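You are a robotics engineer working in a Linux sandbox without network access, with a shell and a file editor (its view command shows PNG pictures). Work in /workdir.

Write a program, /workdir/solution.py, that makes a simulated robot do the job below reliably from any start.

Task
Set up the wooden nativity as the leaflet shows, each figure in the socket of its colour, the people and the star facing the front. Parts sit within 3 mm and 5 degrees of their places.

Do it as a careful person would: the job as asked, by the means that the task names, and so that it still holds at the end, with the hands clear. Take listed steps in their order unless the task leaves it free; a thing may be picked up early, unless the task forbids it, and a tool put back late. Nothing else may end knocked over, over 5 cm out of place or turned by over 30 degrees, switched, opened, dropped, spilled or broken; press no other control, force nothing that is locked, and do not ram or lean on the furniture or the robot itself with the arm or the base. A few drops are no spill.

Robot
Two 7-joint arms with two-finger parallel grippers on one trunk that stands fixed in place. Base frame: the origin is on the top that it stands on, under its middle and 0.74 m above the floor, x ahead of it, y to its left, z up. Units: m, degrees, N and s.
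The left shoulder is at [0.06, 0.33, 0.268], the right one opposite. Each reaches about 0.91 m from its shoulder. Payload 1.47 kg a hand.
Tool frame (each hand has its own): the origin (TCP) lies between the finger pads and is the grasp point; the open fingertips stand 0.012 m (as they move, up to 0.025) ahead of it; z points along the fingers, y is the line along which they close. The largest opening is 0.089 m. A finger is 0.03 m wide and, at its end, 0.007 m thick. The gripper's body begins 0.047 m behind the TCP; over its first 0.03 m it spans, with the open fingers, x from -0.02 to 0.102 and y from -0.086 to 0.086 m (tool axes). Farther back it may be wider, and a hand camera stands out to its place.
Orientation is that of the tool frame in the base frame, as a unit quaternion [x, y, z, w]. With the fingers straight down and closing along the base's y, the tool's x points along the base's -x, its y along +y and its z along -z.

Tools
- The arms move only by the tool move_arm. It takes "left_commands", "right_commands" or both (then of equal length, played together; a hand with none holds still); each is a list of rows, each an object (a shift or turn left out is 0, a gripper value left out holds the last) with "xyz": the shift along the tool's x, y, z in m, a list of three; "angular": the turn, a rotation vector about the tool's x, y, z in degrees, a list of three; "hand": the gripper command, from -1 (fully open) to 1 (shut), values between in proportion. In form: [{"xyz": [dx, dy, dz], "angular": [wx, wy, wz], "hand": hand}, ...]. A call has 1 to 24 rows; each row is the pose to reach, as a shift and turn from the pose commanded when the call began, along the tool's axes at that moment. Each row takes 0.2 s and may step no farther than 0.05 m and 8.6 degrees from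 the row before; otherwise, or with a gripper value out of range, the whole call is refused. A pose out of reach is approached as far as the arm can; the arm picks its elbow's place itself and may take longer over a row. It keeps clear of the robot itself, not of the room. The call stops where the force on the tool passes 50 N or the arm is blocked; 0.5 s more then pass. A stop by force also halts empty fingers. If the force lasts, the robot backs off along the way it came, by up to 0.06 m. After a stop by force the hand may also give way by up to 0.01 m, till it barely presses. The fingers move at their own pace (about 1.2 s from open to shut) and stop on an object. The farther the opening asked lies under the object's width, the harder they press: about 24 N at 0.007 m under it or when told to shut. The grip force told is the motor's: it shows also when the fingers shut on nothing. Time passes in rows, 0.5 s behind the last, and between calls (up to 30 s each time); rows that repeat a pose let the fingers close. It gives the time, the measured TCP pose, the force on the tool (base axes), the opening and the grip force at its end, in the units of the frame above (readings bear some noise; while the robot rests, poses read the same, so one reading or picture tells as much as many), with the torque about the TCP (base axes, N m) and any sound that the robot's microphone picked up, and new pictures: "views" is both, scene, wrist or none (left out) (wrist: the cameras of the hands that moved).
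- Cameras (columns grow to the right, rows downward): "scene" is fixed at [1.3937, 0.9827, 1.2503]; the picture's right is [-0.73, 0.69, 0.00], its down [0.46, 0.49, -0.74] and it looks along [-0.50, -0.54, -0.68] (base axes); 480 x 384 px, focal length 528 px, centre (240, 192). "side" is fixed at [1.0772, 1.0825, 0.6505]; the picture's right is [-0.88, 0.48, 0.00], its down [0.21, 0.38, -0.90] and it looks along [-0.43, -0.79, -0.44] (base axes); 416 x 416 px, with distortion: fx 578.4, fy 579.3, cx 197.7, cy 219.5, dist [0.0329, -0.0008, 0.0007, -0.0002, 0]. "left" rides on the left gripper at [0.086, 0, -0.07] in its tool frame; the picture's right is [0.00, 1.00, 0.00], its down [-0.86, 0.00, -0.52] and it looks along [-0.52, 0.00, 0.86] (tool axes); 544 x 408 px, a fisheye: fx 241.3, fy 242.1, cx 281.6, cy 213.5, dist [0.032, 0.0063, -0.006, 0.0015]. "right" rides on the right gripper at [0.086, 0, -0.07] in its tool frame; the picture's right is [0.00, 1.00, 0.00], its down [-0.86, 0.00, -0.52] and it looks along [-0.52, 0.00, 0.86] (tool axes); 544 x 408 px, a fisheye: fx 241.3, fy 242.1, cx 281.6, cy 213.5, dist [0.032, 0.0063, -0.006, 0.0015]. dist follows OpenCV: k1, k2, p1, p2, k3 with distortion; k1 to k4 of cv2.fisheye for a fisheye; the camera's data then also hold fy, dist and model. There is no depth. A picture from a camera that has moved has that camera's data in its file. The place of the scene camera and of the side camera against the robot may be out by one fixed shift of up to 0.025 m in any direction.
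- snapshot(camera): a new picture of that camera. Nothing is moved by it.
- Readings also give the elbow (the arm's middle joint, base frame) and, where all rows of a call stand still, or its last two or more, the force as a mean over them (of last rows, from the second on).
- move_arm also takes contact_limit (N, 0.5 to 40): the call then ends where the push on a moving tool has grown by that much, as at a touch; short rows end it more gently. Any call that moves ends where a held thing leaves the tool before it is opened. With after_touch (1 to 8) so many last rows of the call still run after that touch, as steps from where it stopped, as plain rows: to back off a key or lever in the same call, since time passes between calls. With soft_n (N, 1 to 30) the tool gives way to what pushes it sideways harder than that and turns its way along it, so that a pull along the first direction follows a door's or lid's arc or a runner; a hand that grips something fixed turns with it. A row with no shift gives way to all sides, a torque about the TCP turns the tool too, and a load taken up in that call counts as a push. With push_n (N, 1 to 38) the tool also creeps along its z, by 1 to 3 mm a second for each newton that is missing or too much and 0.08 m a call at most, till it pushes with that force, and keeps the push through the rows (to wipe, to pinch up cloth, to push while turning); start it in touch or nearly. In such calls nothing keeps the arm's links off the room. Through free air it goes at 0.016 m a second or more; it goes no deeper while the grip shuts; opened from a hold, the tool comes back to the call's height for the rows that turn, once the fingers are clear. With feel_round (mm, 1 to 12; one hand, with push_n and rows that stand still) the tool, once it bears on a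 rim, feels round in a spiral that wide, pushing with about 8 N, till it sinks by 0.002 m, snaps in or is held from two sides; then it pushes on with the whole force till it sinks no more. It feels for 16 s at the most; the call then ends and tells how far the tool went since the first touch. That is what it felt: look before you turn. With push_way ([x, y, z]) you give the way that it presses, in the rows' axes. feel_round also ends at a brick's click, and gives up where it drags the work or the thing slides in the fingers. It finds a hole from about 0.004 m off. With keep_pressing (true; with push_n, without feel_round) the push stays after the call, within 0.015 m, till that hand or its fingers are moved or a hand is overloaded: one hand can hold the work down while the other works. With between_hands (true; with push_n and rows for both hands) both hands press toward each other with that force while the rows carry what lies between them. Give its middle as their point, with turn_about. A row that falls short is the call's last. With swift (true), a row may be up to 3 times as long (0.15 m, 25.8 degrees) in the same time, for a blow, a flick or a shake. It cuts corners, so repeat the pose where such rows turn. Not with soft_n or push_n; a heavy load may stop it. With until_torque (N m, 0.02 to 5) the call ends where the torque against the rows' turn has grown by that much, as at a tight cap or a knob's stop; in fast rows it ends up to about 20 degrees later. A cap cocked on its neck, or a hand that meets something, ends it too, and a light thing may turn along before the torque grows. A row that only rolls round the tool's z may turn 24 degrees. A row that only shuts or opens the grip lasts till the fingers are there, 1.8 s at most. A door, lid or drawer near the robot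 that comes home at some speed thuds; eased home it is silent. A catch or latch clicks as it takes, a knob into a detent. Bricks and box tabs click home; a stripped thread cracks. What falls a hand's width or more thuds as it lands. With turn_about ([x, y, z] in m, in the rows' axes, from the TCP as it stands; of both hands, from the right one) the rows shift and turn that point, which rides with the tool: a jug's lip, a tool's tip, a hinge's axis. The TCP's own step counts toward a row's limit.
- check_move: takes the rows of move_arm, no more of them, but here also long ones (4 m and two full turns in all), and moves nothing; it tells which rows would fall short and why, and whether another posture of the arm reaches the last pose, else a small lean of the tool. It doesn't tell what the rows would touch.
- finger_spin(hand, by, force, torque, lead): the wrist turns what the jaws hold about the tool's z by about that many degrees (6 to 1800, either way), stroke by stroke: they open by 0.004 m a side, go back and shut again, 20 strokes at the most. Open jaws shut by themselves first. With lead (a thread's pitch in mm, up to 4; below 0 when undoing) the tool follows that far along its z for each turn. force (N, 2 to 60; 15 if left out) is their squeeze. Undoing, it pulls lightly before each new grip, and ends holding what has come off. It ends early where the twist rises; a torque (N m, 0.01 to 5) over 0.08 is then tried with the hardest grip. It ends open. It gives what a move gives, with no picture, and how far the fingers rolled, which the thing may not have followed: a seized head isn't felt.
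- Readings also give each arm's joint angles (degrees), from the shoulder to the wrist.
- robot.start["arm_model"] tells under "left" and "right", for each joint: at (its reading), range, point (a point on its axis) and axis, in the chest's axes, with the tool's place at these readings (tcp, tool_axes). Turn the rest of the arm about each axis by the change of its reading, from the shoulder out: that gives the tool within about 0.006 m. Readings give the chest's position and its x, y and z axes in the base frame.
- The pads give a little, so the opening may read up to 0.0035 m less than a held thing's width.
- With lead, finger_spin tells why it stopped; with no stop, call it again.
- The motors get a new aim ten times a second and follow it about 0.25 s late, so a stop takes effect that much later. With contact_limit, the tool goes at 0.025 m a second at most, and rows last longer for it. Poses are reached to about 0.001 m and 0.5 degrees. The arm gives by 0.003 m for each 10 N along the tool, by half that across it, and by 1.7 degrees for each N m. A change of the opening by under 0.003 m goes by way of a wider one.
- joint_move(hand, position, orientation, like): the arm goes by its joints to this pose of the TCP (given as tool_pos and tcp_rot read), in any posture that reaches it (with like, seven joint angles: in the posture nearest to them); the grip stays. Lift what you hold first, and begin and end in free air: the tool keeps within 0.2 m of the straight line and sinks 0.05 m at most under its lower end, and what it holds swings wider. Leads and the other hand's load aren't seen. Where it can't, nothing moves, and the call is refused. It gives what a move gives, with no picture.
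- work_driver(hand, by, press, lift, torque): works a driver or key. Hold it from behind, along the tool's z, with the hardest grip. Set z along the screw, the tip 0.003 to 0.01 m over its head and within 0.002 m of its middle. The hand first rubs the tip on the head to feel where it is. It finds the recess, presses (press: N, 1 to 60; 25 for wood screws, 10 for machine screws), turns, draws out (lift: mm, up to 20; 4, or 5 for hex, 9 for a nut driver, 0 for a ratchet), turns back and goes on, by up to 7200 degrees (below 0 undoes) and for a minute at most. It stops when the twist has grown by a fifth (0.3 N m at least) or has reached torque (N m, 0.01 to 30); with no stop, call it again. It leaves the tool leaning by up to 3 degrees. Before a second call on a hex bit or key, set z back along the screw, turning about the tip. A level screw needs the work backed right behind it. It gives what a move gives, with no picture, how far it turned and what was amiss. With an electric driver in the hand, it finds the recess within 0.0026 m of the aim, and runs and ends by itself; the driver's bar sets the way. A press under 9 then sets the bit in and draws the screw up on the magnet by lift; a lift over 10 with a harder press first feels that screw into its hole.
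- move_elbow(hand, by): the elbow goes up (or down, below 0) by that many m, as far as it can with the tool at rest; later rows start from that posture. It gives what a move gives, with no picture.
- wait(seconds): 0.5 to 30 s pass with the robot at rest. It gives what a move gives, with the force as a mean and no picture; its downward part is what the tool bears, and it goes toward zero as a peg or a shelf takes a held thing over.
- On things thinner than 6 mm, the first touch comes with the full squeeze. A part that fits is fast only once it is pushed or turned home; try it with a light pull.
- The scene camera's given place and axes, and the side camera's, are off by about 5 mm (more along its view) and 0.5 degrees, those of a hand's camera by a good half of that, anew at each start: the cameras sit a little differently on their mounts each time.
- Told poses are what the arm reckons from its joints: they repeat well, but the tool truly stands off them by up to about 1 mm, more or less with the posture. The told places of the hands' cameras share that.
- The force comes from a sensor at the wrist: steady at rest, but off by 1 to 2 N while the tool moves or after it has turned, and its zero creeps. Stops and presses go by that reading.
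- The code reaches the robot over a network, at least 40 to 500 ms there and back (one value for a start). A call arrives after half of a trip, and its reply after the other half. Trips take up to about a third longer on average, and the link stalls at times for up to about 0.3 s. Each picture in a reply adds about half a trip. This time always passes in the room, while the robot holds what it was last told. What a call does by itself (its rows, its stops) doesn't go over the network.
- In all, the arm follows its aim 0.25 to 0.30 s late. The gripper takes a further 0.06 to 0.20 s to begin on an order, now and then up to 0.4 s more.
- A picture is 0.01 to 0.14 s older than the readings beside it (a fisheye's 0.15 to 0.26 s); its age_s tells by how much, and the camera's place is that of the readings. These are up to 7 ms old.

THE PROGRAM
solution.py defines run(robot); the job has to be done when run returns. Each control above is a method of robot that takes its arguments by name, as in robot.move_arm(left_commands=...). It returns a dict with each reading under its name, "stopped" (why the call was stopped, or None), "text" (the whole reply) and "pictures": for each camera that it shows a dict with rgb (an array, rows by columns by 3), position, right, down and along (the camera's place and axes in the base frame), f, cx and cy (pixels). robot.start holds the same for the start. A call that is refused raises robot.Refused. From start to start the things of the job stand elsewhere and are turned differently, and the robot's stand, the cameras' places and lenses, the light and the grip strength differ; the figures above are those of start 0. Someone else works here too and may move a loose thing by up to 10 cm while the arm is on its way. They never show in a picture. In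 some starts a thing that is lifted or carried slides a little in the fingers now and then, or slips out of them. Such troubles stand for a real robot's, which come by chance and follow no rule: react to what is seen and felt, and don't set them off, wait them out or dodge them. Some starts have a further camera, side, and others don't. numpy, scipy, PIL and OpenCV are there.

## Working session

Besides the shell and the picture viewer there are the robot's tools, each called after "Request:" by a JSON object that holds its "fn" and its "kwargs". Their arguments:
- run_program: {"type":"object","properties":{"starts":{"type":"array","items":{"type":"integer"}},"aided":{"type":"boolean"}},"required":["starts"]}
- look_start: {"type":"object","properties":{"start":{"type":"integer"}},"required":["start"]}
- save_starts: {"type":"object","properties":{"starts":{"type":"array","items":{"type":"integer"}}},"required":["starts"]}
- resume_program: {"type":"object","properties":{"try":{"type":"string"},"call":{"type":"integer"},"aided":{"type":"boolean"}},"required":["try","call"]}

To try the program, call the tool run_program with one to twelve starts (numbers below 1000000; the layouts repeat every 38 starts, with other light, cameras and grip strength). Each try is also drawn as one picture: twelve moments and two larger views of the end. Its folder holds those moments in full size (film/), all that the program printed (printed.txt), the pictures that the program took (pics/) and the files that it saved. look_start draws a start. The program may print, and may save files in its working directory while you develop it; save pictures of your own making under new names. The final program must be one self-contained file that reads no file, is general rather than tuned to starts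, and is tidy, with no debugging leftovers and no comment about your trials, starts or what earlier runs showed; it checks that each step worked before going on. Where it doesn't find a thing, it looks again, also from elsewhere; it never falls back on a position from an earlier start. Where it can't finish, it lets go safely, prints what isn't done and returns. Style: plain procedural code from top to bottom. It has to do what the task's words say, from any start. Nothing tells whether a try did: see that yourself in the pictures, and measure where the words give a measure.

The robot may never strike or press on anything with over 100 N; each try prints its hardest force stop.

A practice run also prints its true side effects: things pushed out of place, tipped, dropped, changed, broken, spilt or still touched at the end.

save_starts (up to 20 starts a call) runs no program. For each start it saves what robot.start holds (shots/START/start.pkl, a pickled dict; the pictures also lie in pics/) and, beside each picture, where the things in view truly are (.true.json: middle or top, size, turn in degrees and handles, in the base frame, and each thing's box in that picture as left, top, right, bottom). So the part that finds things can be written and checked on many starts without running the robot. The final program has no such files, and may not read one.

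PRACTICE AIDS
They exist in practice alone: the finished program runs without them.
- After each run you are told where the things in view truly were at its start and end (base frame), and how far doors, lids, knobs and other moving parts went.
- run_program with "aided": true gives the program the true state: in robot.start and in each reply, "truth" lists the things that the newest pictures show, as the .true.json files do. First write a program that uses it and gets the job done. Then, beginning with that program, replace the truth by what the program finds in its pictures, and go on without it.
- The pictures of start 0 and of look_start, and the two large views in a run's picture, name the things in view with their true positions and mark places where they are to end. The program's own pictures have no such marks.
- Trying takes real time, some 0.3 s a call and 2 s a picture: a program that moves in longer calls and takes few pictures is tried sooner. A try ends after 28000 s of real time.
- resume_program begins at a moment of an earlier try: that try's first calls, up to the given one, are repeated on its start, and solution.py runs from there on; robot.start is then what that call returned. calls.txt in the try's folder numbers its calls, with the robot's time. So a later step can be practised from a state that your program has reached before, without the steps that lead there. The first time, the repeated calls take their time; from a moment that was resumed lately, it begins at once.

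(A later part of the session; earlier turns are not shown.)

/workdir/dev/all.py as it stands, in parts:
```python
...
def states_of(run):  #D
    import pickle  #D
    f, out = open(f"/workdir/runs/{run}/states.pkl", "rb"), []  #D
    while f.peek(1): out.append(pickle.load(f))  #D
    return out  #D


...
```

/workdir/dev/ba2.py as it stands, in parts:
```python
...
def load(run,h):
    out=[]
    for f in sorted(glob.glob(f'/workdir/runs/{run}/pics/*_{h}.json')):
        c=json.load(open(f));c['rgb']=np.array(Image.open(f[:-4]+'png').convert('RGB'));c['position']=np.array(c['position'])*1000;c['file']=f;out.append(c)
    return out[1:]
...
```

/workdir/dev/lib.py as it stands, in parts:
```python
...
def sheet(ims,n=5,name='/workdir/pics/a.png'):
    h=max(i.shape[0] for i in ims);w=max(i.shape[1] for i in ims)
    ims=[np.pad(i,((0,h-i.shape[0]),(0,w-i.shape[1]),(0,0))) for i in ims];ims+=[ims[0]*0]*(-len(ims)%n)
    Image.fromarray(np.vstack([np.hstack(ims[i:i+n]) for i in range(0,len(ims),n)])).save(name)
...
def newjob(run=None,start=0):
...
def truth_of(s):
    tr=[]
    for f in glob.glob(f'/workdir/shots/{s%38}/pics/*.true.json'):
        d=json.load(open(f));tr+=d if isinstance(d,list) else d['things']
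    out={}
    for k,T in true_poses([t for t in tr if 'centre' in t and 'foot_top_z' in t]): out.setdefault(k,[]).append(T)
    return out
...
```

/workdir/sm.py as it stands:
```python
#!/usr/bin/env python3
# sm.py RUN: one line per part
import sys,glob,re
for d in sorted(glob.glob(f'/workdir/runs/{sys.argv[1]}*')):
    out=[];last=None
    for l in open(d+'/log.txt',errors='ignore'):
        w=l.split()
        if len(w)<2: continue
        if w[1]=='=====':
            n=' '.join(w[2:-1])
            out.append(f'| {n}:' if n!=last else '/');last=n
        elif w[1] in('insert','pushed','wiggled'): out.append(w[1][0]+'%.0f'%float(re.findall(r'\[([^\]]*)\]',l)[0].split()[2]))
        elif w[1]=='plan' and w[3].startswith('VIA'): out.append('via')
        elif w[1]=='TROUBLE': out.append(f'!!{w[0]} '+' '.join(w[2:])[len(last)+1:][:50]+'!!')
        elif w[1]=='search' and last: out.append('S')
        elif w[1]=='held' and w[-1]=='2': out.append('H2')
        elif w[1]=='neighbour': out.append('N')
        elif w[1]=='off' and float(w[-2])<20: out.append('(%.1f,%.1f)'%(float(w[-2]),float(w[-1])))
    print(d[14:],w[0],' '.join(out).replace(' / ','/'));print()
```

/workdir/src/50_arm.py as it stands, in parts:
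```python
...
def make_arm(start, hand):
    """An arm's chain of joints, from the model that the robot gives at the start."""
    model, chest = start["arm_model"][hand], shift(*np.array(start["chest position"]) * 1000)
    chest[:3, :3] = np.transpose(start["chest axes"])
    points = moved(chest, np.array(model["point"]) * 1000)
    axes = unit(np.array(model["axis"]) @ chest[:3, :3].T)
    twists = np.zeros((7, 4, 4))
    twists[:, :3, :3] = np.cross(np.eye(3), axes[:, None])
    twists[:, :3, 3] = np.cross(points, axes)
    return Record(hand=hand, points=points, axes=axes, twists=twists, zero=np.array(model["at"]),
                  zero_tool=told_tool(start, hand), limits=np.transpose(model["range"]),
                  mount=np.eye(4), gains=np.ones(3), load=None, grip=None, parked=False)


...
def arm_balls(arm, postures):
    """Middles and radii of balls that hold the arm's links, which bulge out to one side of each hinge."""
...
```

Request:
{"fn": "run_program", "kwargs": {"starts": [159,161,162,163,164,165]}}

```text
start 159: the program ran to its end; ended at 1275 s after 684 calls; force stops 0; side effects: none; picture: runs/023_start159/film.png
truly, at the start (base frame, m): nativity plinth middle [0.513, -0.035, 0.01], turned 90.0 degrees; painted back wall middle [0.441, -0.36, 0.057], turned 93.0 degrees; little fence middle [0.494, -0.407, 0.036], turned 93.0 degrees; stable post middle [0.471, -0.468, 0.066], turned 93.0 degrees; little fence middle [0.488, -0.307, 0.036], turned 93.0 degrees; stable post middle [0.459, -0.249, 0.066], turned 93.0 degrees; straw roof middle [0.628, -0.35, 0.031], turned 93.0 degrees; flowered gable middle [0.536, -0.427, 0.035], turned -85.0 degrees; gilt star middle [0.519, -0.262, 0.03], turned 177.0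 degrees; mother figure middle [0.513, 0.27, 0.042], turned 90.0 degrees; father figure middle [0.453, 0.345, 0.042], turned 90.0 degrees; angel figure middle [0.452, 0.195, 0.042], turned 90.0 degrees; red king figure middle [0.513, 0.345, 0.042], turned 90.0 degrees; green king figure middle [0.453, 0.27, 0.042], turned 90.0 degrees; purple king figure middle [0.513, 0.195, 0.042], turned 90.0 degrees; llama figure middle [0.573, 0.347, 0.044], turned 90.0 degrees
truly, at the end (base frame, m): nativity plinth middle [0.513, -0.035, 0.01], turned 90.0 degrees; painted back wall middle [0.435, -0.035, 0.057], turned 90.0 degrees; little fence middle [0.435, 0.086, 0.036], turned 90.0 degrees; stable post middle [0.506, 0.038, 0.066], turned 90.0 degrees; little fence middle [0.435, -0.156, 0.036], turned 90.0 degrees; stable post middle [0.506, -0.106, 0.066], turned 99.0 degrees; straw roof middle [0.474, -0.034, 0.109], turned 90.0 degrees; flowered gable middle [0.505, -0.034, 0.139], turned 90.0 degrees; gilt star middle [0.505, -0.035, 0.176], turned -90.0 degrees; mother figure middle [0.474, -0.076, 0.042], turned 90.0 degrees; father figure middle [0.474, 0.006, 0.042], turned 90.0 degrees; angel figure middle [0.569, -0.083, 0.042], turned 90.0 degrees; red king figure middle [0.569, 0.005, 0.042], turned 89.0 degrees; green king figure middle [0.57, 0.051, 0.042], turned 90.0 degrees; purple king figure middle [0.569, 0.095, 0.042], turned 90.0 degrees; llama figure middle [0.569, -0.151, 0.044], turned 90.0 degrees
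llama: it does not go in
llama: it does not go in
The nativity is set up.

start 161: the program ran to its end; ended at 977 s after 561 calls; force stops 0; side effects: none; picture: runs/023_start161/film.png
truly, at the start (base frame, m): nativity plinth middle [0.513, -0.035, 0.01], turned 90.0 degrees; painted back wall middle [0.424, -0.341, 0.057], turned 87.0 degrees; little fence middle [0.472, -0.394, 0.036], turned 87.0 degrees; stable post middle [0.443, -0.453, 0.066], turned 87.0 degrees; little fence middle [0.477, -0.294, 0.036], turned 87.0 degrees; stable post middle [0.454, -0.233, 0.066], turned 87.0 degrees; straw roof middle [0.611, -0.351, 0.031], turned 87.0 degrees; flowered gable middle [0.523, -0.377, 0.035], turned 87.0 degrees; gilt star middle [0.529, -0.247, 0.03], turned 87.0 degrees; mother figure middle [0.513, 0.27, 0.042], turned 90.0 degrees; father figure middle [0.453, 0.345, 0.042], turned 90.0 degrees; angel figure middle [0.452, 0.195, 0.042], turned 90.0 degrees; red king figure middle [0.508, 0.36, 0.042], turned -49.0 degrees; green king figure middle [0.453, 0.27, 0.042], turned 90.0 degrees; purple king figure middle [0.513, 0.195, 0.042], turned 90.0 degrees; llama figure middle [0.573, 0.347, 0.044], turned 90.0 degrees
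truly, at the end (base frame, m): nativity plinth middle [0.513, -0.035, 0.01], turned 90.0 degrees; painted back wall middle [0.435, -0.035, 0.057], turned 90.0 degrees; little fence middle [0.435, 0.087, 0.036], turned 90.0 degrees; stable post middle [0.506, 0.038, 0.066], turned 86.0 degrees; little fence middle [0.435, -0.155, 0.036], turned 90.0 degrees; stable post middle [0.505, -0.106, 0.066], turned 73.0 degrees; straw roof middle [0.473, -0.034, 0.109], turned 90.0 degrees; flowered gable middle [0.506, -0.034, 0.139], turned 90.0 degrees; gilt star middle [0.505, -0.034, 0.176], turned 90.0 degrees; mother figure middle [0.474, -0.076, 0.042], turned 91.0 degrees; father figure middle [0.473, 0.007, 0.042], turned 90.0 degrees; angel figure middle [0.569, -0.083, 0.042], turned 89.0 degrees; red king figure middle [0.569, 0.005, 0.042], turned 89.0 degrees; green king figure middle [0.57, 0.05, 0.042], turned 89.0 degrees; purple king figure middle [0.569, 0.096, 0.042], turned 91.0 degrees; llama figure middle [0.569, -0.151, 0.044], turned 90.0 degrees
The nativity is set up.

start 162: the program ran to its end; ended at 1179 s after 632 calls; force stops 0; side effects: none; picture: runs/023_start162/film.png
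truly, at the start (base frame, m): nativity plinth middle [0.572, -0.018, 0.01], turned 180.0 degrees; painted back wall middle [0.431, -0.255, 0.057], turned 90.0 degrees; little fence middle [0.481, -0.305, 0.036], turned 90.0 degrees; stable post middle [0.455, -0.365, 0.066], turned 90.0 degrees; little fence middle [0.481, -0.205, 0.036], turned 90.0 degrees; stable post middle [0.455, -0.145, 0.066], turned 90.0 degrees; straw roof middle [0.618, -0.255, 0.031], turned 90.0 degrees; flowered gable middle [0.419, -0.478, 0.027], turned 43.0 degrees; gilt star middle [0.531, -0.155, 0.03], turned 90.0 degrees; mother figure middle [0.513, 0.37, 0.042], turned 90.0 degrees; father figure middle [0.453, 0.445, 0.042], turned 90.0 degrees; angel figure middle [0.452, 0.295, 0.042], turned 90.0 degrees; red king figure middle [0.513, 0.445, 0.042], turned 90.0 degrees; green king figure middle [0.453, 0.37, 0.042], turned 90.0 degrees; purple king figure middle [0.513, 0.295, 0.042], turned 90.0 degrees; llama figure middle [0.573, 0.447, 0.044], turned 90.0 degrees
truly, at the end (base frame, m): nativity plinth middle [0.571, -0.016, 0.01], turned -180.0 degrees; painted back wall middle [0.571, -0.094, 0.057], turned 180.0 degrees; little fence middle [0.691, -0.095, 0.036], turned 0.0 degrees; stable post middle [0.643, -0.024, 0.066], turned 84.0 degrees; little fence middle [0.449, -0.095, 0.036], turned 0.0 degrees; stable post middle [0.499, -0.024, 0.066], turned 102.0 degrees; straw roof middle [0.571, -0.056, 0.109], turned 180.0 degrees; flowered gable middle [0.572, -0.023, 0.139], turned 180.0 degrees; gilt star middle [0.571, -0.023, 0.176], turned 180.0 degrees; mother figure middle [0.611, -0.056, 0.042], turned -180.0 degrees; father figure middle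 [0.53, -0.056, 0.042], turned 179.0 degrees; angel figure middle [0.618, 0.039, 0.042], turned -179.0 degrees; red king figure middle [0.53, 0.04, 0.042], turned 179.0 degrees; green king figure middle [0.485, 0.04, 0.042], turned 180.0 degrees; purple king figure middle [0.441, 0.04, 0.042], turned 180.0 degrees; llama figure middle [0.687, 0.04, 0.044], turned -180.0 degrees
angel: it does not go in
The nativity is set up.

start 163: the program ran to its end; ended at 723 s after 427 calls; force stops 0; side effects: pressed on crusher ram with the arm or base; picture: runs/023_start163/film.png
truly, at the start (base frame, m): nativity plinth middle [0.513, -0.035, 0.01], turned 90.0 degrees; painted back wall middle [0.452, -0.358, 0.057], turned 93.0 degrees; little fence middle [0.505, -0.405, 0.036], turned 93.0 degrees; stable post middle [0.482, -0.467, 0.066], turned 93.0 degrees; little fence middle [0.499, -0.305, 0.036], turned 93.0 degrees; stable post middle [0.47, -0.247, 0.066], turned 93.0 degrees; straw roof middle [0.639, -0.348, 0.031], turned 93.0 degrees; flowered gable middle [0.677, -0.058, 0.027], turned -103.0 degrees; gilt star middle [0.547, -0.253, 0.03], turned 93.0 degrees; mother figure middle [0.513, 0.27, 0.042], turned 90.0 degrees; father figure middle [0.453, 0.345, 0.042], turned 90.0 degrees; angel figure middle [0.452, 0.195, 0.042], turned 90.0 degrees; red king figure middle [0.53, 0.33, 0.042], turned -142.0 degrees; green king figure middle [0.453, 0.27, 0.042], turned 90.0 degrees; purple king figure middle [0.513, 0.195, 0.042], turned 90.0 degrees; llama figure middle [0.573, 0.347, 0.044], turned 90.0 degrees
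truly, at the end (base frame, m): nativity plinth middle [0.513, -0.035, 0.01], turned 90.0 degrees; painted back wall middle [0.435, -0.035, 0.057], turned 90.0 degrees; little fence middle [0.435, -0.156, 0.036], turned 90.0 degrees; stable post middle [0.505, -0.107, 0.066], turned 82.0 degrees; little fence middle [0.434, 0.087, 0.036], turned 90.0 degrees; stable post middle [0.504, 0.037, 0.066], turned 101.0 degrees; straw roof middle [0.639, -0.348, 0.031], turned 93.0 degrees; flowered gable middle [0.677, -0.058, 0.027], turned -103.0 degrees; gilt star middle [0.546, -0.253, 0.03], turned 93.0 degrees; mother figure middle [0.472, -0.076, 0.042], turned 90.0 degrees; father figure middle [0.473, 0.007, 0.042], turned 91.0 degrees; angel figure middle [0.568, -0.082, 0.042], turned 90.0 degrees; red king figure middle [0.569, 0.005, 0.042], turned 89.0 degrees; green king figure middle [0.569, 0.05, 0.042], turned 90.0 degrees; purple king figure middle [0.569, 0.095, 0.042], turned 91.0 degrees; llama figure middle [0.569, -0.151, 0.044], turned 90.0 degrees
manger: stopped (left hand): the arm was blocked (forearm on something outside); the commanded pose is now the measured one
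manger: stopped (left hand): the arm was blocked (forearm on something outside); the commanded pose is now the measured one
manger: stopped (left hand): the arm was blocked (forearm on something outside); the commanded pose is now the measured one
manger: stopped (left hand): the arm was blocked (forearm on something outside); the commanded pose is now the measured one
manger: it found no way there; nothing moved
manger: there is no grip for it
Not done: manger, baby, roof, gable, star

start 164: the program ran to its end; ended at 1104 s after 578 calls; force stops 0; side effects: none; picture: runs/023_start164/film.png
truly, at the start (base frame, m): nativity plinth middle [0.504, 0.009, 0.01], turned 92.0 degrees; painted back wall middle [0.436, -0.31, 0.057], turned 90.0 degrees; little fence middle [0.486, -0.36, 0.036], turned 90.0 degrees; stable post middle [0.46, -0.42, 0.066], turned 90.0 degrees; little fence middle [0.486, -0.26, 0.036], turned 90.0 degrees; stable post middle [0.46, -0.2, 0.066], turned 90.0 degrees; straw roof middle [0.623, -0.31, 0.031], turned 90.0 degrees; flowered gable middle [0.536, -0.34, 0.035], turned 90.0 degrees; gilt star middle [0.536, -0.21, 0.03], turned 90.0 degrees; mother figure middle [0.513, 0.32, 0.042], turned 90.0 degrees; father figure middle [0.434, 0.375, 0.042], turned 1.0 degrees; angel figure middle [0.452, 0.245, 0.042], turned 90.0 degrees; red king figure middle [0.513, 0.395, 0.042], turned 90.0 degrees; green king figure middle [0.453, 0.32, 0.042], turned 90.0 degrees; purple king figure middle [0.513, 0.245, 0.042], turned 90.0 degrees; llama figure middle [0.573, 0.397, 0.044], turned 90.0 degrees
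truly, at the end (base frame, m): nativity plinth middle [0.504, 0.009, 0.01], turned 92.0 degrees; painted back wall middle [0.426, 0.007, 0.057], turned 92.0 degrees; little fence middle [0.421, 0.128, 0.036], turned 92.0 degrees; stable post middle [0.498, -0.063, 0.066], turned 76.0 degrees; little fence middle [0.43, -0.114, 0.036], turned 92.0 degrees; stable post middle [0.493, 0.081, 0.066], turned 67.0 degrees; straw roof middle [0.464, 0.008, 0.109], turned 92.0 degrees; flowered gable middle [0.496, 0.009, 0.139], turned 92.0 degrees; gilt star middle [0.496, 0.009, 0.176], turned 92.0 degrees; mother figure middle [0.465, -0.033, 0.042], turned 92.0 degrees; father figure middle [0.462, 0.049, 0.042], turned 94.0 degrees; angel figure middle [0.561, -0.037, 0.042], turned 92.0 degrees; red king figure middle [0.558, 0.052, 0.042], turned 93.0 degrees; green king figure middle [0.557, 0.097, 0.042], turned 92.0 degrees; purple king figure middle [0.554, 0.141, 0.042], turned 92.0 degrees; llama figure middle [0.563, -0.105, 0.044], turned 92.0 degrees
father: stopped (left hand): the held thing left the tool; the commanded pose is now the measured one
The nativity is set up.

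start 165: the program ran to its end; ended at 871 s after 519 calls; force stops 0; side effects: none; picture: runs/023_start165/film.png
truly, at the start (base frame, m): nativity plinth middle [0.513, 0.065, 0.01], turned 90.0 degrees; painted back wall middle [0.44, -0.253, 0.057], turned 87.0 degrees; little fence middle [0.487, -0.305, 0.036], turned 87.0 degrees; stable post middle [0.458, -0.364, 0.066], turned 87.0 degrees; little fence middle [0.493, -0.205, 0.036], turned 87.0 degrees; stable post middle [0.47, -0.144, 0.066], turned 87.0 degrees; straw roof middle [0.627, -0.262, 0.031], turned 87.0 degrees; flowered gable middle [0.519, -0.384, 0.035], turned -87.0 degrees; gilt star middle [0.527, -0.165, 0.03], turned -71.0 degrees; mother figure middle [0.513, 0.37, 0.042], turned 90.0 degrees; father figure middle [0.453, 0.445, 0.042], turned 90.0 degrees; angel figure middle [0.452, 0.295, 0.042], turned 90.0 degrees; red king figure middle [0.513, 0.431, 0.042], turned -55.0 degrees; green king figure middle [0.453, 0.37, 0.042], turned 90.0 degrees; purple king figure middle [0.513, 0.295, 0.042], turned 90.0 degrees; llama figure middle [0.573, 0.447, 0.044], turned 90.0 degrees
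truly, at the end (base frame, m): nativity plinth middle [0.513, 0.065, 0.01], turned 90.0 degrees; painted back wall middle [0.434, 0.066, 0.057], turned 90.0 degrees; little fence middle [0.435, 0.187, 0.036], turned 90.0 degrees; stable post middle [0.505, 0.138, 0.066], turned 97.0 degrees; little fence middle [0.435, -0.055, 0.036], turned 90.0 degrees; stable post middle [0.505, -0.006, 0.066], turned 72.0 degrees; straw roof middle [0.473, 0.067, 0.109], turned 90.0 degrees; flowered gable middle [0.505, 0.066, 0.139], turned 90.0 degrees; gilt star middle [0.505, 0.066, 0.176], turned -90.0 degrees; mother figure middle [0.473, 0.025, 0.042], turned 89.0 degrees; father figure middle [0.473, 0.106, 0.042], turned 90.0 degrees; angel figure middle [0.569, 0.018, 0.042], turned 90.0 degrees; red king figure middle [0.568, 0.106, 0.042], turned 89.0 degrees; green king figure middle [0.568, 0.151, 0.042], turned 91.0 degrees; purple king figure middle [0.569, 0.196, 0.042], turned 90.0 degrees; llama figure middle [0.569, -0.051, 0.044], turned 91.0 degrees
The nativity is set up.
```

```bash
cd /workdir; ./sm.py 023 | sed 's/| [a-z ]*: i-\?[01]\/([^)]*) \?//g; s/| [a-z ]*: i[0-9]* p-\?[01]\/([^)]*) \?//g'; sed -n '/===== manger 0/,/===== mother 0/p' runs/023_start163/log.txt | cut -c1-190 | head -70
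```

```text
023_start159 1273.5 | donkey: i12 p11 w0/(0.9,1.0) | wall: i11 p4 w1/(1.5,0.8) | left fence: i12 p11 w0/(1.3,0.3) | left post: H2 i12 p1/(0.6,0.1) | right post: i12 p12 w12 p12 H2 i11 p11 w2 p-1/(0.7,0.2) | star: i11 p10 w11 p10 H2 i-1/(0.7,3.2) i0/(0.4,2.9) | llama: i12 p12 w12 p12 H2 i11 p11 w11 p11 i11 p11 w11 p10 i11 p11 w11 p11 !!866.8 it does not go in!!/i0 i11 p11 w11 p11 H2 i11 p11 w10 p10 i11 p11 w11 p11 i11 p11 w11 p11 !!981.0 it does not go in!!/i-1 i12 p11 w11 p11 H2 i11 p3 w-0/(0.8,0.4) | purple king: i11 p6 w-0/(0.6,0.1)

023_start161 975.6 | manger: H2 i11 p11 w-0/(0.3,1.4) | baby: i6 p5 w1/(1.0,0.5) | ox: i11 p11 w11 p11 H2 i10 p9 w-2/(1.1,0.6) | wall: i11 p3 w0/(1.3,0.7) | llama: i12 p11 w11 p11 H2 i11 p1/(0.6,0.6) 

023_start162 1175.6 | mother: i12 p12 w5 p0/(0.7,0.4) | donkey: i12 p5 w-0/(1.4,2.2) | left fence: i11 p3 w-1/(1.3,0.3) | llama: i12 p3 w-0/(0.7,1.6) | angel: i12 p9 w8 p8 H2 i9 p9 w9 p9 i8 p7 w7 p6 i10 p10 w10 p9 !!861.3 it does not go in!!/i1 S via H2 i0/i12 p0/(1.0,0.8) | red king: i12 p12 w12 p12 H2 i16 p5 w5 p5 i15 p5 w5 p5/(1.2,1.2) 

023_start163 721.0 | manger: !!93.6 stopped (left hand): the arm was blocked (forearm !!/!!100.8 stopped (left hand): the arm was blocked (forearm !!/!!108.1 stopped (left hand): the arm was blocked (forearm !!/!!116.6 stopped (left hand): the arm was blocked (forearm !!/!!124.9 it found no way there; nothing moved!! | father: i2 p2 w1/(1.6,1.0) | donkey: i11 p6 w-0/(1.0,1.9) | left post: i2 p2 w1/(0.2,0.0) | manger: !!697.1 there is no grip for it!!

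023_start164 1099.8 i0/(1.3,0.2) | father: !!298.5 stopped (left hand): the held thing left the tool;!!/i-0/(1.7,2.5) | wall: H2 i11 p-0/(1.1,0.6) | right fence: H2 i11 p11 w10 p9 H2 i11 p-0/(1.1,0.8) | gable: H2 i-0/(0.9,1.3) | llama: i4 p4 w4 p4/(0.9,0.8) 

023_start165 868.4 | baby: i5 p4 w-0/(0.6,0.5) | llama: i11 p10 w-1/(0.7,1.0) 

  60.8 ===== manger 0
  60.8   off manger 388.28 5.91
  60.8   plan left final 24 [-0.    0.   40.91] [ 0. -0. -1.] [0. 1. 0.] 2 3.0102575 [0. 0.]
  60.8   travel left [277. 294. 106.] [ 63. -74. -60. 170. -57.  79.  60.] 12 32.8 8
  93.6   TROUBLE manger stopped (left hand): the arm was blocked (forearm on something outside); the commanded pose is now the measured one
  93.6 ===== manger 1
  93.6   travel left [290. 294.  64.] [  6.  -3.  -0. 150.   3.  63.   4.] 1 2.1 4
  95.7   see manger [-1.5  -0.44  0.  ] [-0.    0.    1.68] sup 0.59 208 plain inf rival 0.48
  95.7   off manger 388.7 7.59
  95.7   plan left final 24 [-0.    0.   40.91] [ 0. -0. -1.] [0. 1. 0.] 2 3.0217192 [0. 0.]
  95.7   travel left [285. 347. 140.] [ 35. -39. -30. 160. -27.  71.  33.] 2 1.9 4
  97.6   travel left [275. 293. 106.] [ 63. -75. -60. 170. -58.  80.  62.] 15 3.2 4
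 100.8   TROUBLE manger stopped (left hand): the arm was blocked (forearm on something outside); the commanded pose is now the measured one
 100.8 ===== manger 2
 101.8   travel left [288. 293.  64.] [  6.  -3.  -0. 150.   4.  62.   4.] 1 2.0 4
 103.8   see manger [-0.61  0.2   0.  ] [ 0.    0.   -0.12] sup 0.61 208 plain inf rival 0.49
 103.8   off manger 389.19 7.47
 103.8   plan left final 24 [-0.    0.   40.91] [ 0. -0. -1.] [0. 1. 0.] 2 3.291464 [0. 0.]
 103.8   travel left [284. 346. 140.] [ 35. -39. -30. 160. -27.  71.  33.] 3 1.9 4
 105.7   travel left [275. 293. 106.] [ 63. -75. -60. 170. -58.  80.  62.] 13 2.4 4
 108.1   TROUBLE manger stopped (left hand): the arm was blocked (forearm on something outside); the commanded pose is now the measured one
 108.1 ===== manger 3
 110.1   glide stopped stopped in row 2 (left hand): the arm was blocked (forearm on something outside); the comm [ 0.3 -0.4 -0.1]
 110.1   travel left [288. 293.  64.] [  6.  -3.  -0. 150.   4.  62.   4.] 0 2.0 4
 112.1   see manger [1.32 0.01 0.  ] [0.  0.  0.1] sup 0.61 210 plain inf rival 0.44
 112.1   off manger 388.49 7.58
 112.1   plan left final 24 [-0.   -8.   40.91] [ 0. -0. -1.] [0. 1. 0.] 2 4.842614 [0. 0.]
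 112.1   travel left [278. 348. 143.] [ 35. -40. -30. 160. -27.  73.  34.] 2 1.9 4
 114.0   travel left [268. 292. 106.] [ 64. -78. -60. 171. -58.  83.  63.] 17 2.6 4
 116.6   TROUBLE manger stopped (left hand): the arm was blocked (forearm on something outside); the commanded pose is now the measured one
 116.6 ===== manger 4
 117.7   travel left [289. 293.  64.] [  6.  -3.  -0. 150.   4.  62.   4.] 2 2.2 4
 119.9   see manger [-0.14  0.19  0.  ] [ 0.    0.   -0.11] sup 0.64 212 plain inf rival 0.49
 119.9   off manger 388.73 7.47
 119.9   plan left final 38 [ 0.    0.   40.06] [ 0. -0. -1.] [1. 0. 0.] 2 5.015984 [0. 0.]
 119.9   travel left [274. 237. 142.] [-18. -38.  29. 160.  30.  71. -57.] 2 2.4 0
 122.3   refused left [-19.7 -38.9  30.7 159.8  31.7  71.4 -57.8] [ -44.  -74.   59.  170.   57.   79. -117.]
 122.3   travel left [272. 248. 132.] [-32. -56.  45. 165.  45.  75. -87.] 3 1.4 0
 123.7   refused left [-28.3 -53.7  42.5 165.2  42.2  72.7 -85.3] [ -44.  -74.   59.  170.   57.   79. -117.]
 123.7   travel left [273. 265. 120.] [ -36.  -64.   51.  168.   50.   76. -101.] 3 1.2 0
 124.9   refused left [-33.1 -60.7  48.8 167.8  47.2  73.  -98.8] [ -44.  -74.   59.  170.   57.   79. -117.]
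 124.9   TROUBLE manger it found no way there; nothing moved
 124.9 ===== mother 0
 694.4 ===== manger 0
 694.4   travel left [289. 294.  64.] [  6.  -3.  -0. 150.   4.  62.   4.] 4 2.7 8
 697.1   see manger [ 0.42  0.06 -0.  ] [ 0.    0.   -0.01] sup 0.62 211 plain inf rival 0.48
 697.1   off manger 386.89 7.4
 697.1   TROUBLE manger there is no grip for it
 697.1   travel left [370. 470. 290.] [-24. -27.  -0. 132.  -0.  75.   1.] 0 11.4 8
 708.5   travel right [ 587. -118.  178.] [12. 34. -0. 79. 25. 85. 50.] 1 2.9 8
 711.4   plinth [ 0.07 -0.24  0.12  0.01  0.07 -0.07] 0.82 283
 711.4   travel right [ 370. -470.  290.] [-24. -27.  -0. 132.   0.  75.   1.] 0 3.1 8
 714.5   travel left [537. 304. 271.] [ -3.   6.  -0. 103.  13.  79.  29.] 4 2.3 8
 716.8   travel left [587.  49. 178.] [18. 38. -0. 73. 27. 84. 56.] 1 1.5 8
 718.3   plinth [-0.69 -1.22 -1.01 -0.01  0.08  0.09] 0.81 170
 718.3 last look ox 0.59/194 donkey 0.61/206 left fen 0.60/258 right fe 0.66/250 left pos 0.76/193 right po 0.74/201 llama 0.66/278 angel 0.62/300 red king 0.57/271 green ki 0.59/250 purple 
 718.3   travel left [537. 304. 272.] [ -3.   6.   0. 103.  13.  79.  29.] 1 2.7 8
 721.0   travel left [370. 470. 290.] [-24. -27.  -0. 132.  -0.  75.   1.] 0 2.2 8
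```

View /workdir/runs/023_start163/film.png

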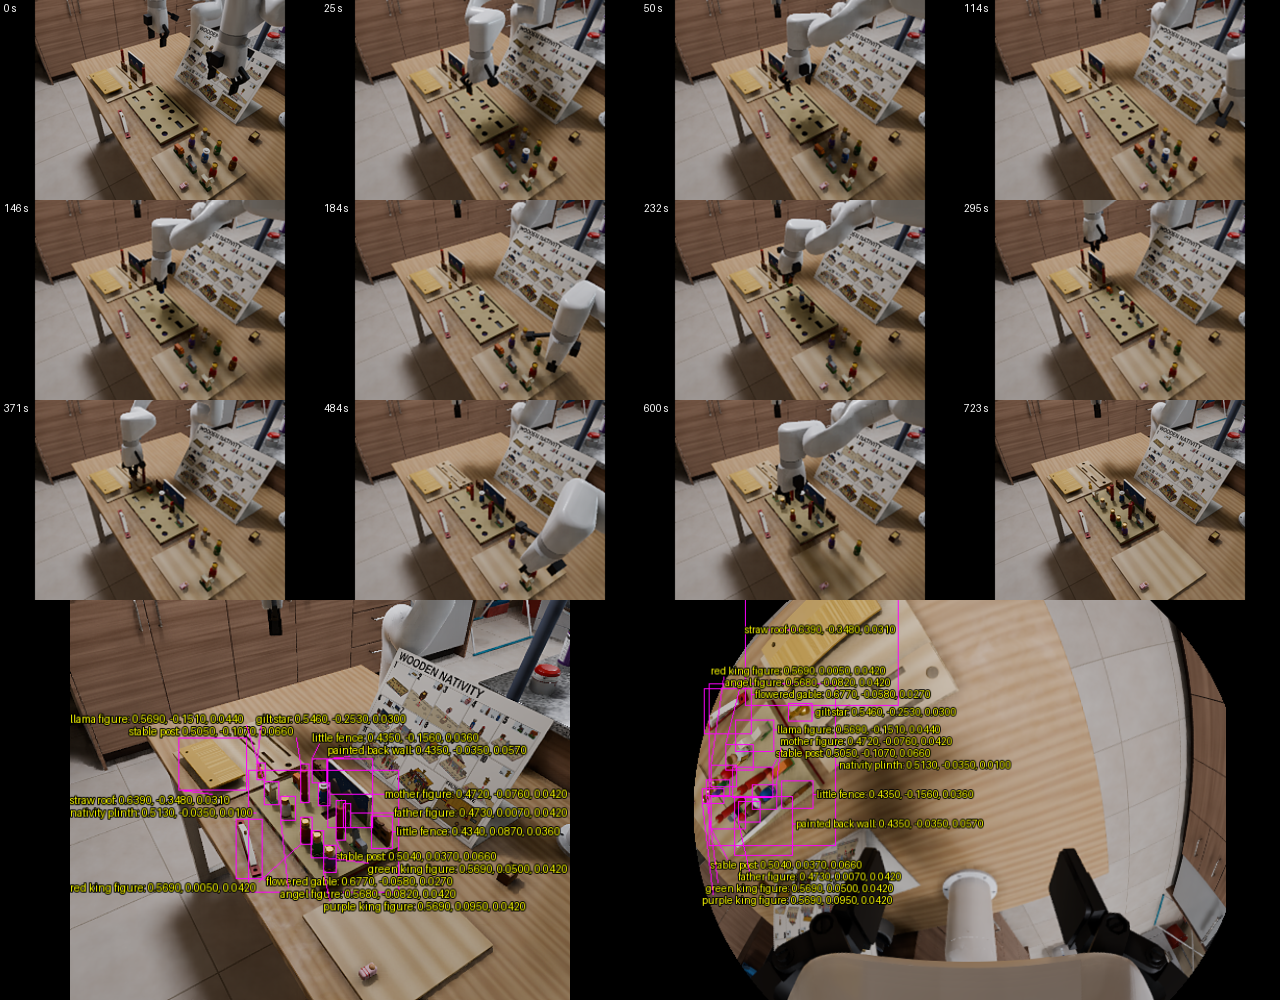

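```bash
cd /workdir && cat > /tmp/r.py <<'EOF'
exec(open('/workdir/dev/lib.py').read())
import re,collections
job=newjob(None,0);C=collections.Counter();Y=collections.Counter();ex={}
for d in sorted(glob.glob('/workdir/runs/02[03]_*')+glob.glob('/workdir/runs/017_*')):
    for l in open(d+'/log.txt'):
        w=l.split()
        if len(w)>2 and w[1]=='travel':
            p,q=[np.array(x.split(),float) for x in re.findall(r'\[([^\]]*)\]',l)]
            m,r=arm_balls(job.arms[w[2]],q);k=int((m[0,:,0]-r).min()//20*20);C[k]+=1;ex.setdefault(k,[]).append((d[-3:],w[0],p,q))
            Y[int((abs(m[0,:,1])+r).max()//50*50)]+=1
for k in sorted(C): print(k,C[k],*ex[k][len(ex[k])//2])
print(sorted(Y.items()))
S=states_of('023_start163')
for s in S:
    if s['tag'].startswith('TROUBLE manger stopped'):
        q=s['arms']['left']['joints'];m,r=arm_balls(job.arms['left'],q);i=(m[0,:,0]-r).argmin();print(q,m[0,i],r[i])
xs=[]
for s in range(38):
    j=newjob(None,s);xs.append([round(float((arm_balls(a,a.joints)[0][0,:,0]-r).min())) for a in j.arms.values()])
print(np.min(xs,0), job.arms['left'].points[:2])
EOF
timeout 200 python3 /tmp/r.py
```

```text
-200 2 163 123.7 [273. 265. 120.] [ -36.  -64.   51.  168.   50.   76. -101.]
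-160 4 164 267.4 [398. 368. 150.] [  -7.  -36.   -1.  175.  -14.   11. -163.]
-140 8 t68 148.0 [392. 299. 150.] [  9. -31.  -1. 163. -14.  34. -51.]
-120 508 t90 154.6 [ 370. -470.  290.] [-24. -27.  -0. 132.   0.  75.   1.]
-100 204 t68 1839.0 [ 380. -470.  200.] [-24. -22.  -0. 143.   0.  58.  66.]
-80 247 t82 1427.2 [430. 320. 200.] [  2. -17.  -0. 139.   0.  58.   2.]
-60 265 t82 2128.4 [421. -58. 280.] [ 37.  -5.  -0. 114.  -0.  71. 158.]
-40 1122 t90 1372.6 [456. 115. 141.] [ 54.  39.   0.  75. -16.  78. -47.]
-20 1093 t90 468.9 [490. 134. 107.] [ 24.  10.  -0. 126.   0.  44.  25.]
0 1255 t82 1628.0 [555. -24. 280.] [ 25.  37.   1.  55.  14. 102.  46.]
20 290 t46 611.7 [ 623. -475.  115.] [-16.  17.   1. 127. -15.   8.  49.]
40 68 t46 756.3 [ 672. -473.  135.] [-20.  37.  -0.  82.  22.  65.  75.]
60 35 162 600.1 [ 668. -114.  350.] [-24.  36.  30.  86.  75.  81. -28.]
80 6 164 700.1 [ 621. -436.   93.] [-49.  52.  30.  80.  26.  78. -35.]
[(300, 675), (350, 1073), (400, 1181), (450, 1093), (500, 981), (550, 54), (600, 16), (650, 13), (700, 12), (750, 6), (800, 3)]
[ 50.7 -64.  -51.4 167.7 -49.   73.1  58.2] [-76.18 549.72 423.24] 70
[ 50.4 -59.5 -47.5 169.9 -45.4  72.3  50.4] [-69.84 537.19 445.11] 70
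[ 52.6 -62.1 -49.8 169.3 -47.5  73.9  52.2] [-65.96 549.31 432.69] 70
[ 49.5 -61.1 -46.6 168.9 -45.3  74.4  51. ] [-76.41 538.2  438.57] 70
[-88 -83] [[ 60.  329.9 268.1]
 [ 60.  329.9 268.1]]
```

```bash
cd /workdir && cat > /tmp/s.py <<'EOF'
exec(open('/workdir/dev/lib.py').read())
ims=[]
for s in range(38):
    im=np.array(Image.open(glob.glob(f'/workdir/shots/{s}/pics/*scene.png')[0]).convert('RGB'));im=cv2.resize(im,(240,192),interpolation=cv2.INTER_AREA);cv2.putText(im,str(s),(3,14),0,.5,(255,255,0),2);ims.append(im)
sheet(ims,7)
EOF
timeout 100 python3 /tmp/s.py
```

```text
(no output)
```

View /workdir/pics/a.png

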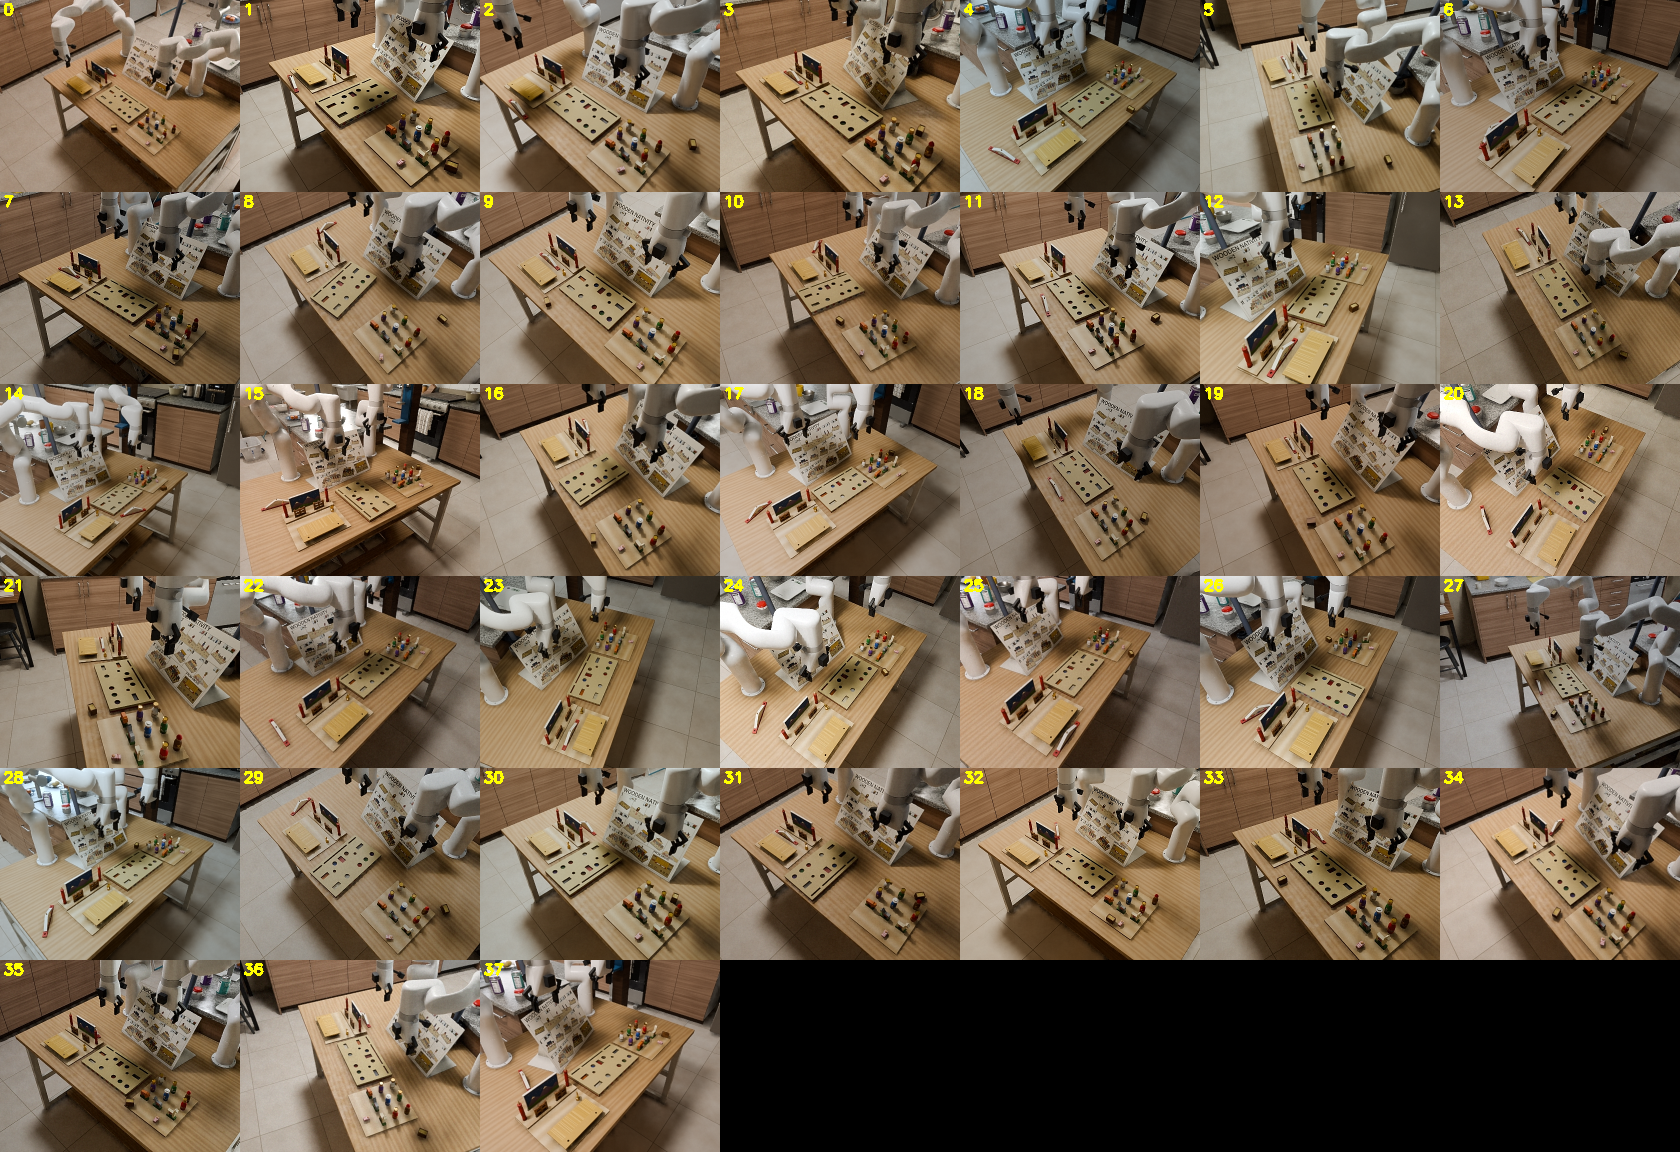

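```bash
cd /workdir && cat > /tmp/s.py <<'EOF'
exec(open('/workdir/dev/lib.py').read())
ims=[]
for s in (14,15,28,37,0,27):
    f=glob.glob(f'/workdir/shots/{s}/pics/*scene.png')[0];c=json.load(open(f[:-3]+'json'))
    im=np.array(Image.open(f).convert('RGB'));im=cv2.resize(((im/255.)**.7*255).astype('u1'),None,fx=1.3,fy=1.3,interpolation=cv2.INTER_CUBIC)
    def pr(p):
        d=np.array(p)/1000-c['position'];return tuple((1.3*(np.array([d@c['right'],d@c['down']])/(d@c['along'])*c['f']+[c['cx'],c['cy']])).astype(int).tolist())
    for x,col in((-140,(255,0,0)),(0,(0,255,0))):
        cv2.line(im,pr((x,-700,0)),pr((x,800,0)),col,1)
        for y in (550,): cv2.line(im,pr((x,y,0)),pr((x,y,430)),col,1)
    cv2.putText(im,str(s),(3,14),0,.5,(255,255,0),2);ims.append(im)
sheet(ims,3)
print([ (s,truth_of(s).get('green king',[np.eye(4)])[0][:2,3].round().tolist()) for s in range(38)])
EOF
timeout 100 python3 /tmp/s.py
```

```text
[(0, [453.0, 370.0]), (1, [445.0, 369.0]), (2, [403.0, 320.0]), (3, [453.0, 320.0]), (4, [453.0, 270.0]), (5, [453.0, 270.0]), (6, [453.0, 270.0]), (7, [453.0, 270.0]), (8, [453.0, 270.0]), (9, [453.0, 270.0]), (10, [453.0, 370.0]), (11, [453.0, 270.0]), (12, [453.0, 320.0]), (13, [453.0, 370.0]), (14, [453.0, 320.0]), (15, [453.0, 270.0]), (16, [403.0, 220.0]), (17, [435.0, 261.0]), (18, [453.0, 370.0]), (19, [453.0, 320.0]), (20, [453.0, 370.0]), (21, [453.0, 270.0]), (22, [444.0, 261.0]), (23, [453.0, 270.0]), (24, [403.0, 320.0]), (25, [453.0, 270.0]), (26, [403.0, 320.0]), (27, [403.0, 270.0]), (28, [453.0, 270.0]), (29, [453.0, 370.0]), (30, [453.0, 270.0]), (31, [453.0, 320.0]), (32, [453.0, 320.0]), (33, [453.0, 370.0]), (34, [453.0, 270.0]), (35, [435.0, 269.0]), (36, [453.0, 270.0]), (37, [453.0, 270.0])]
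```

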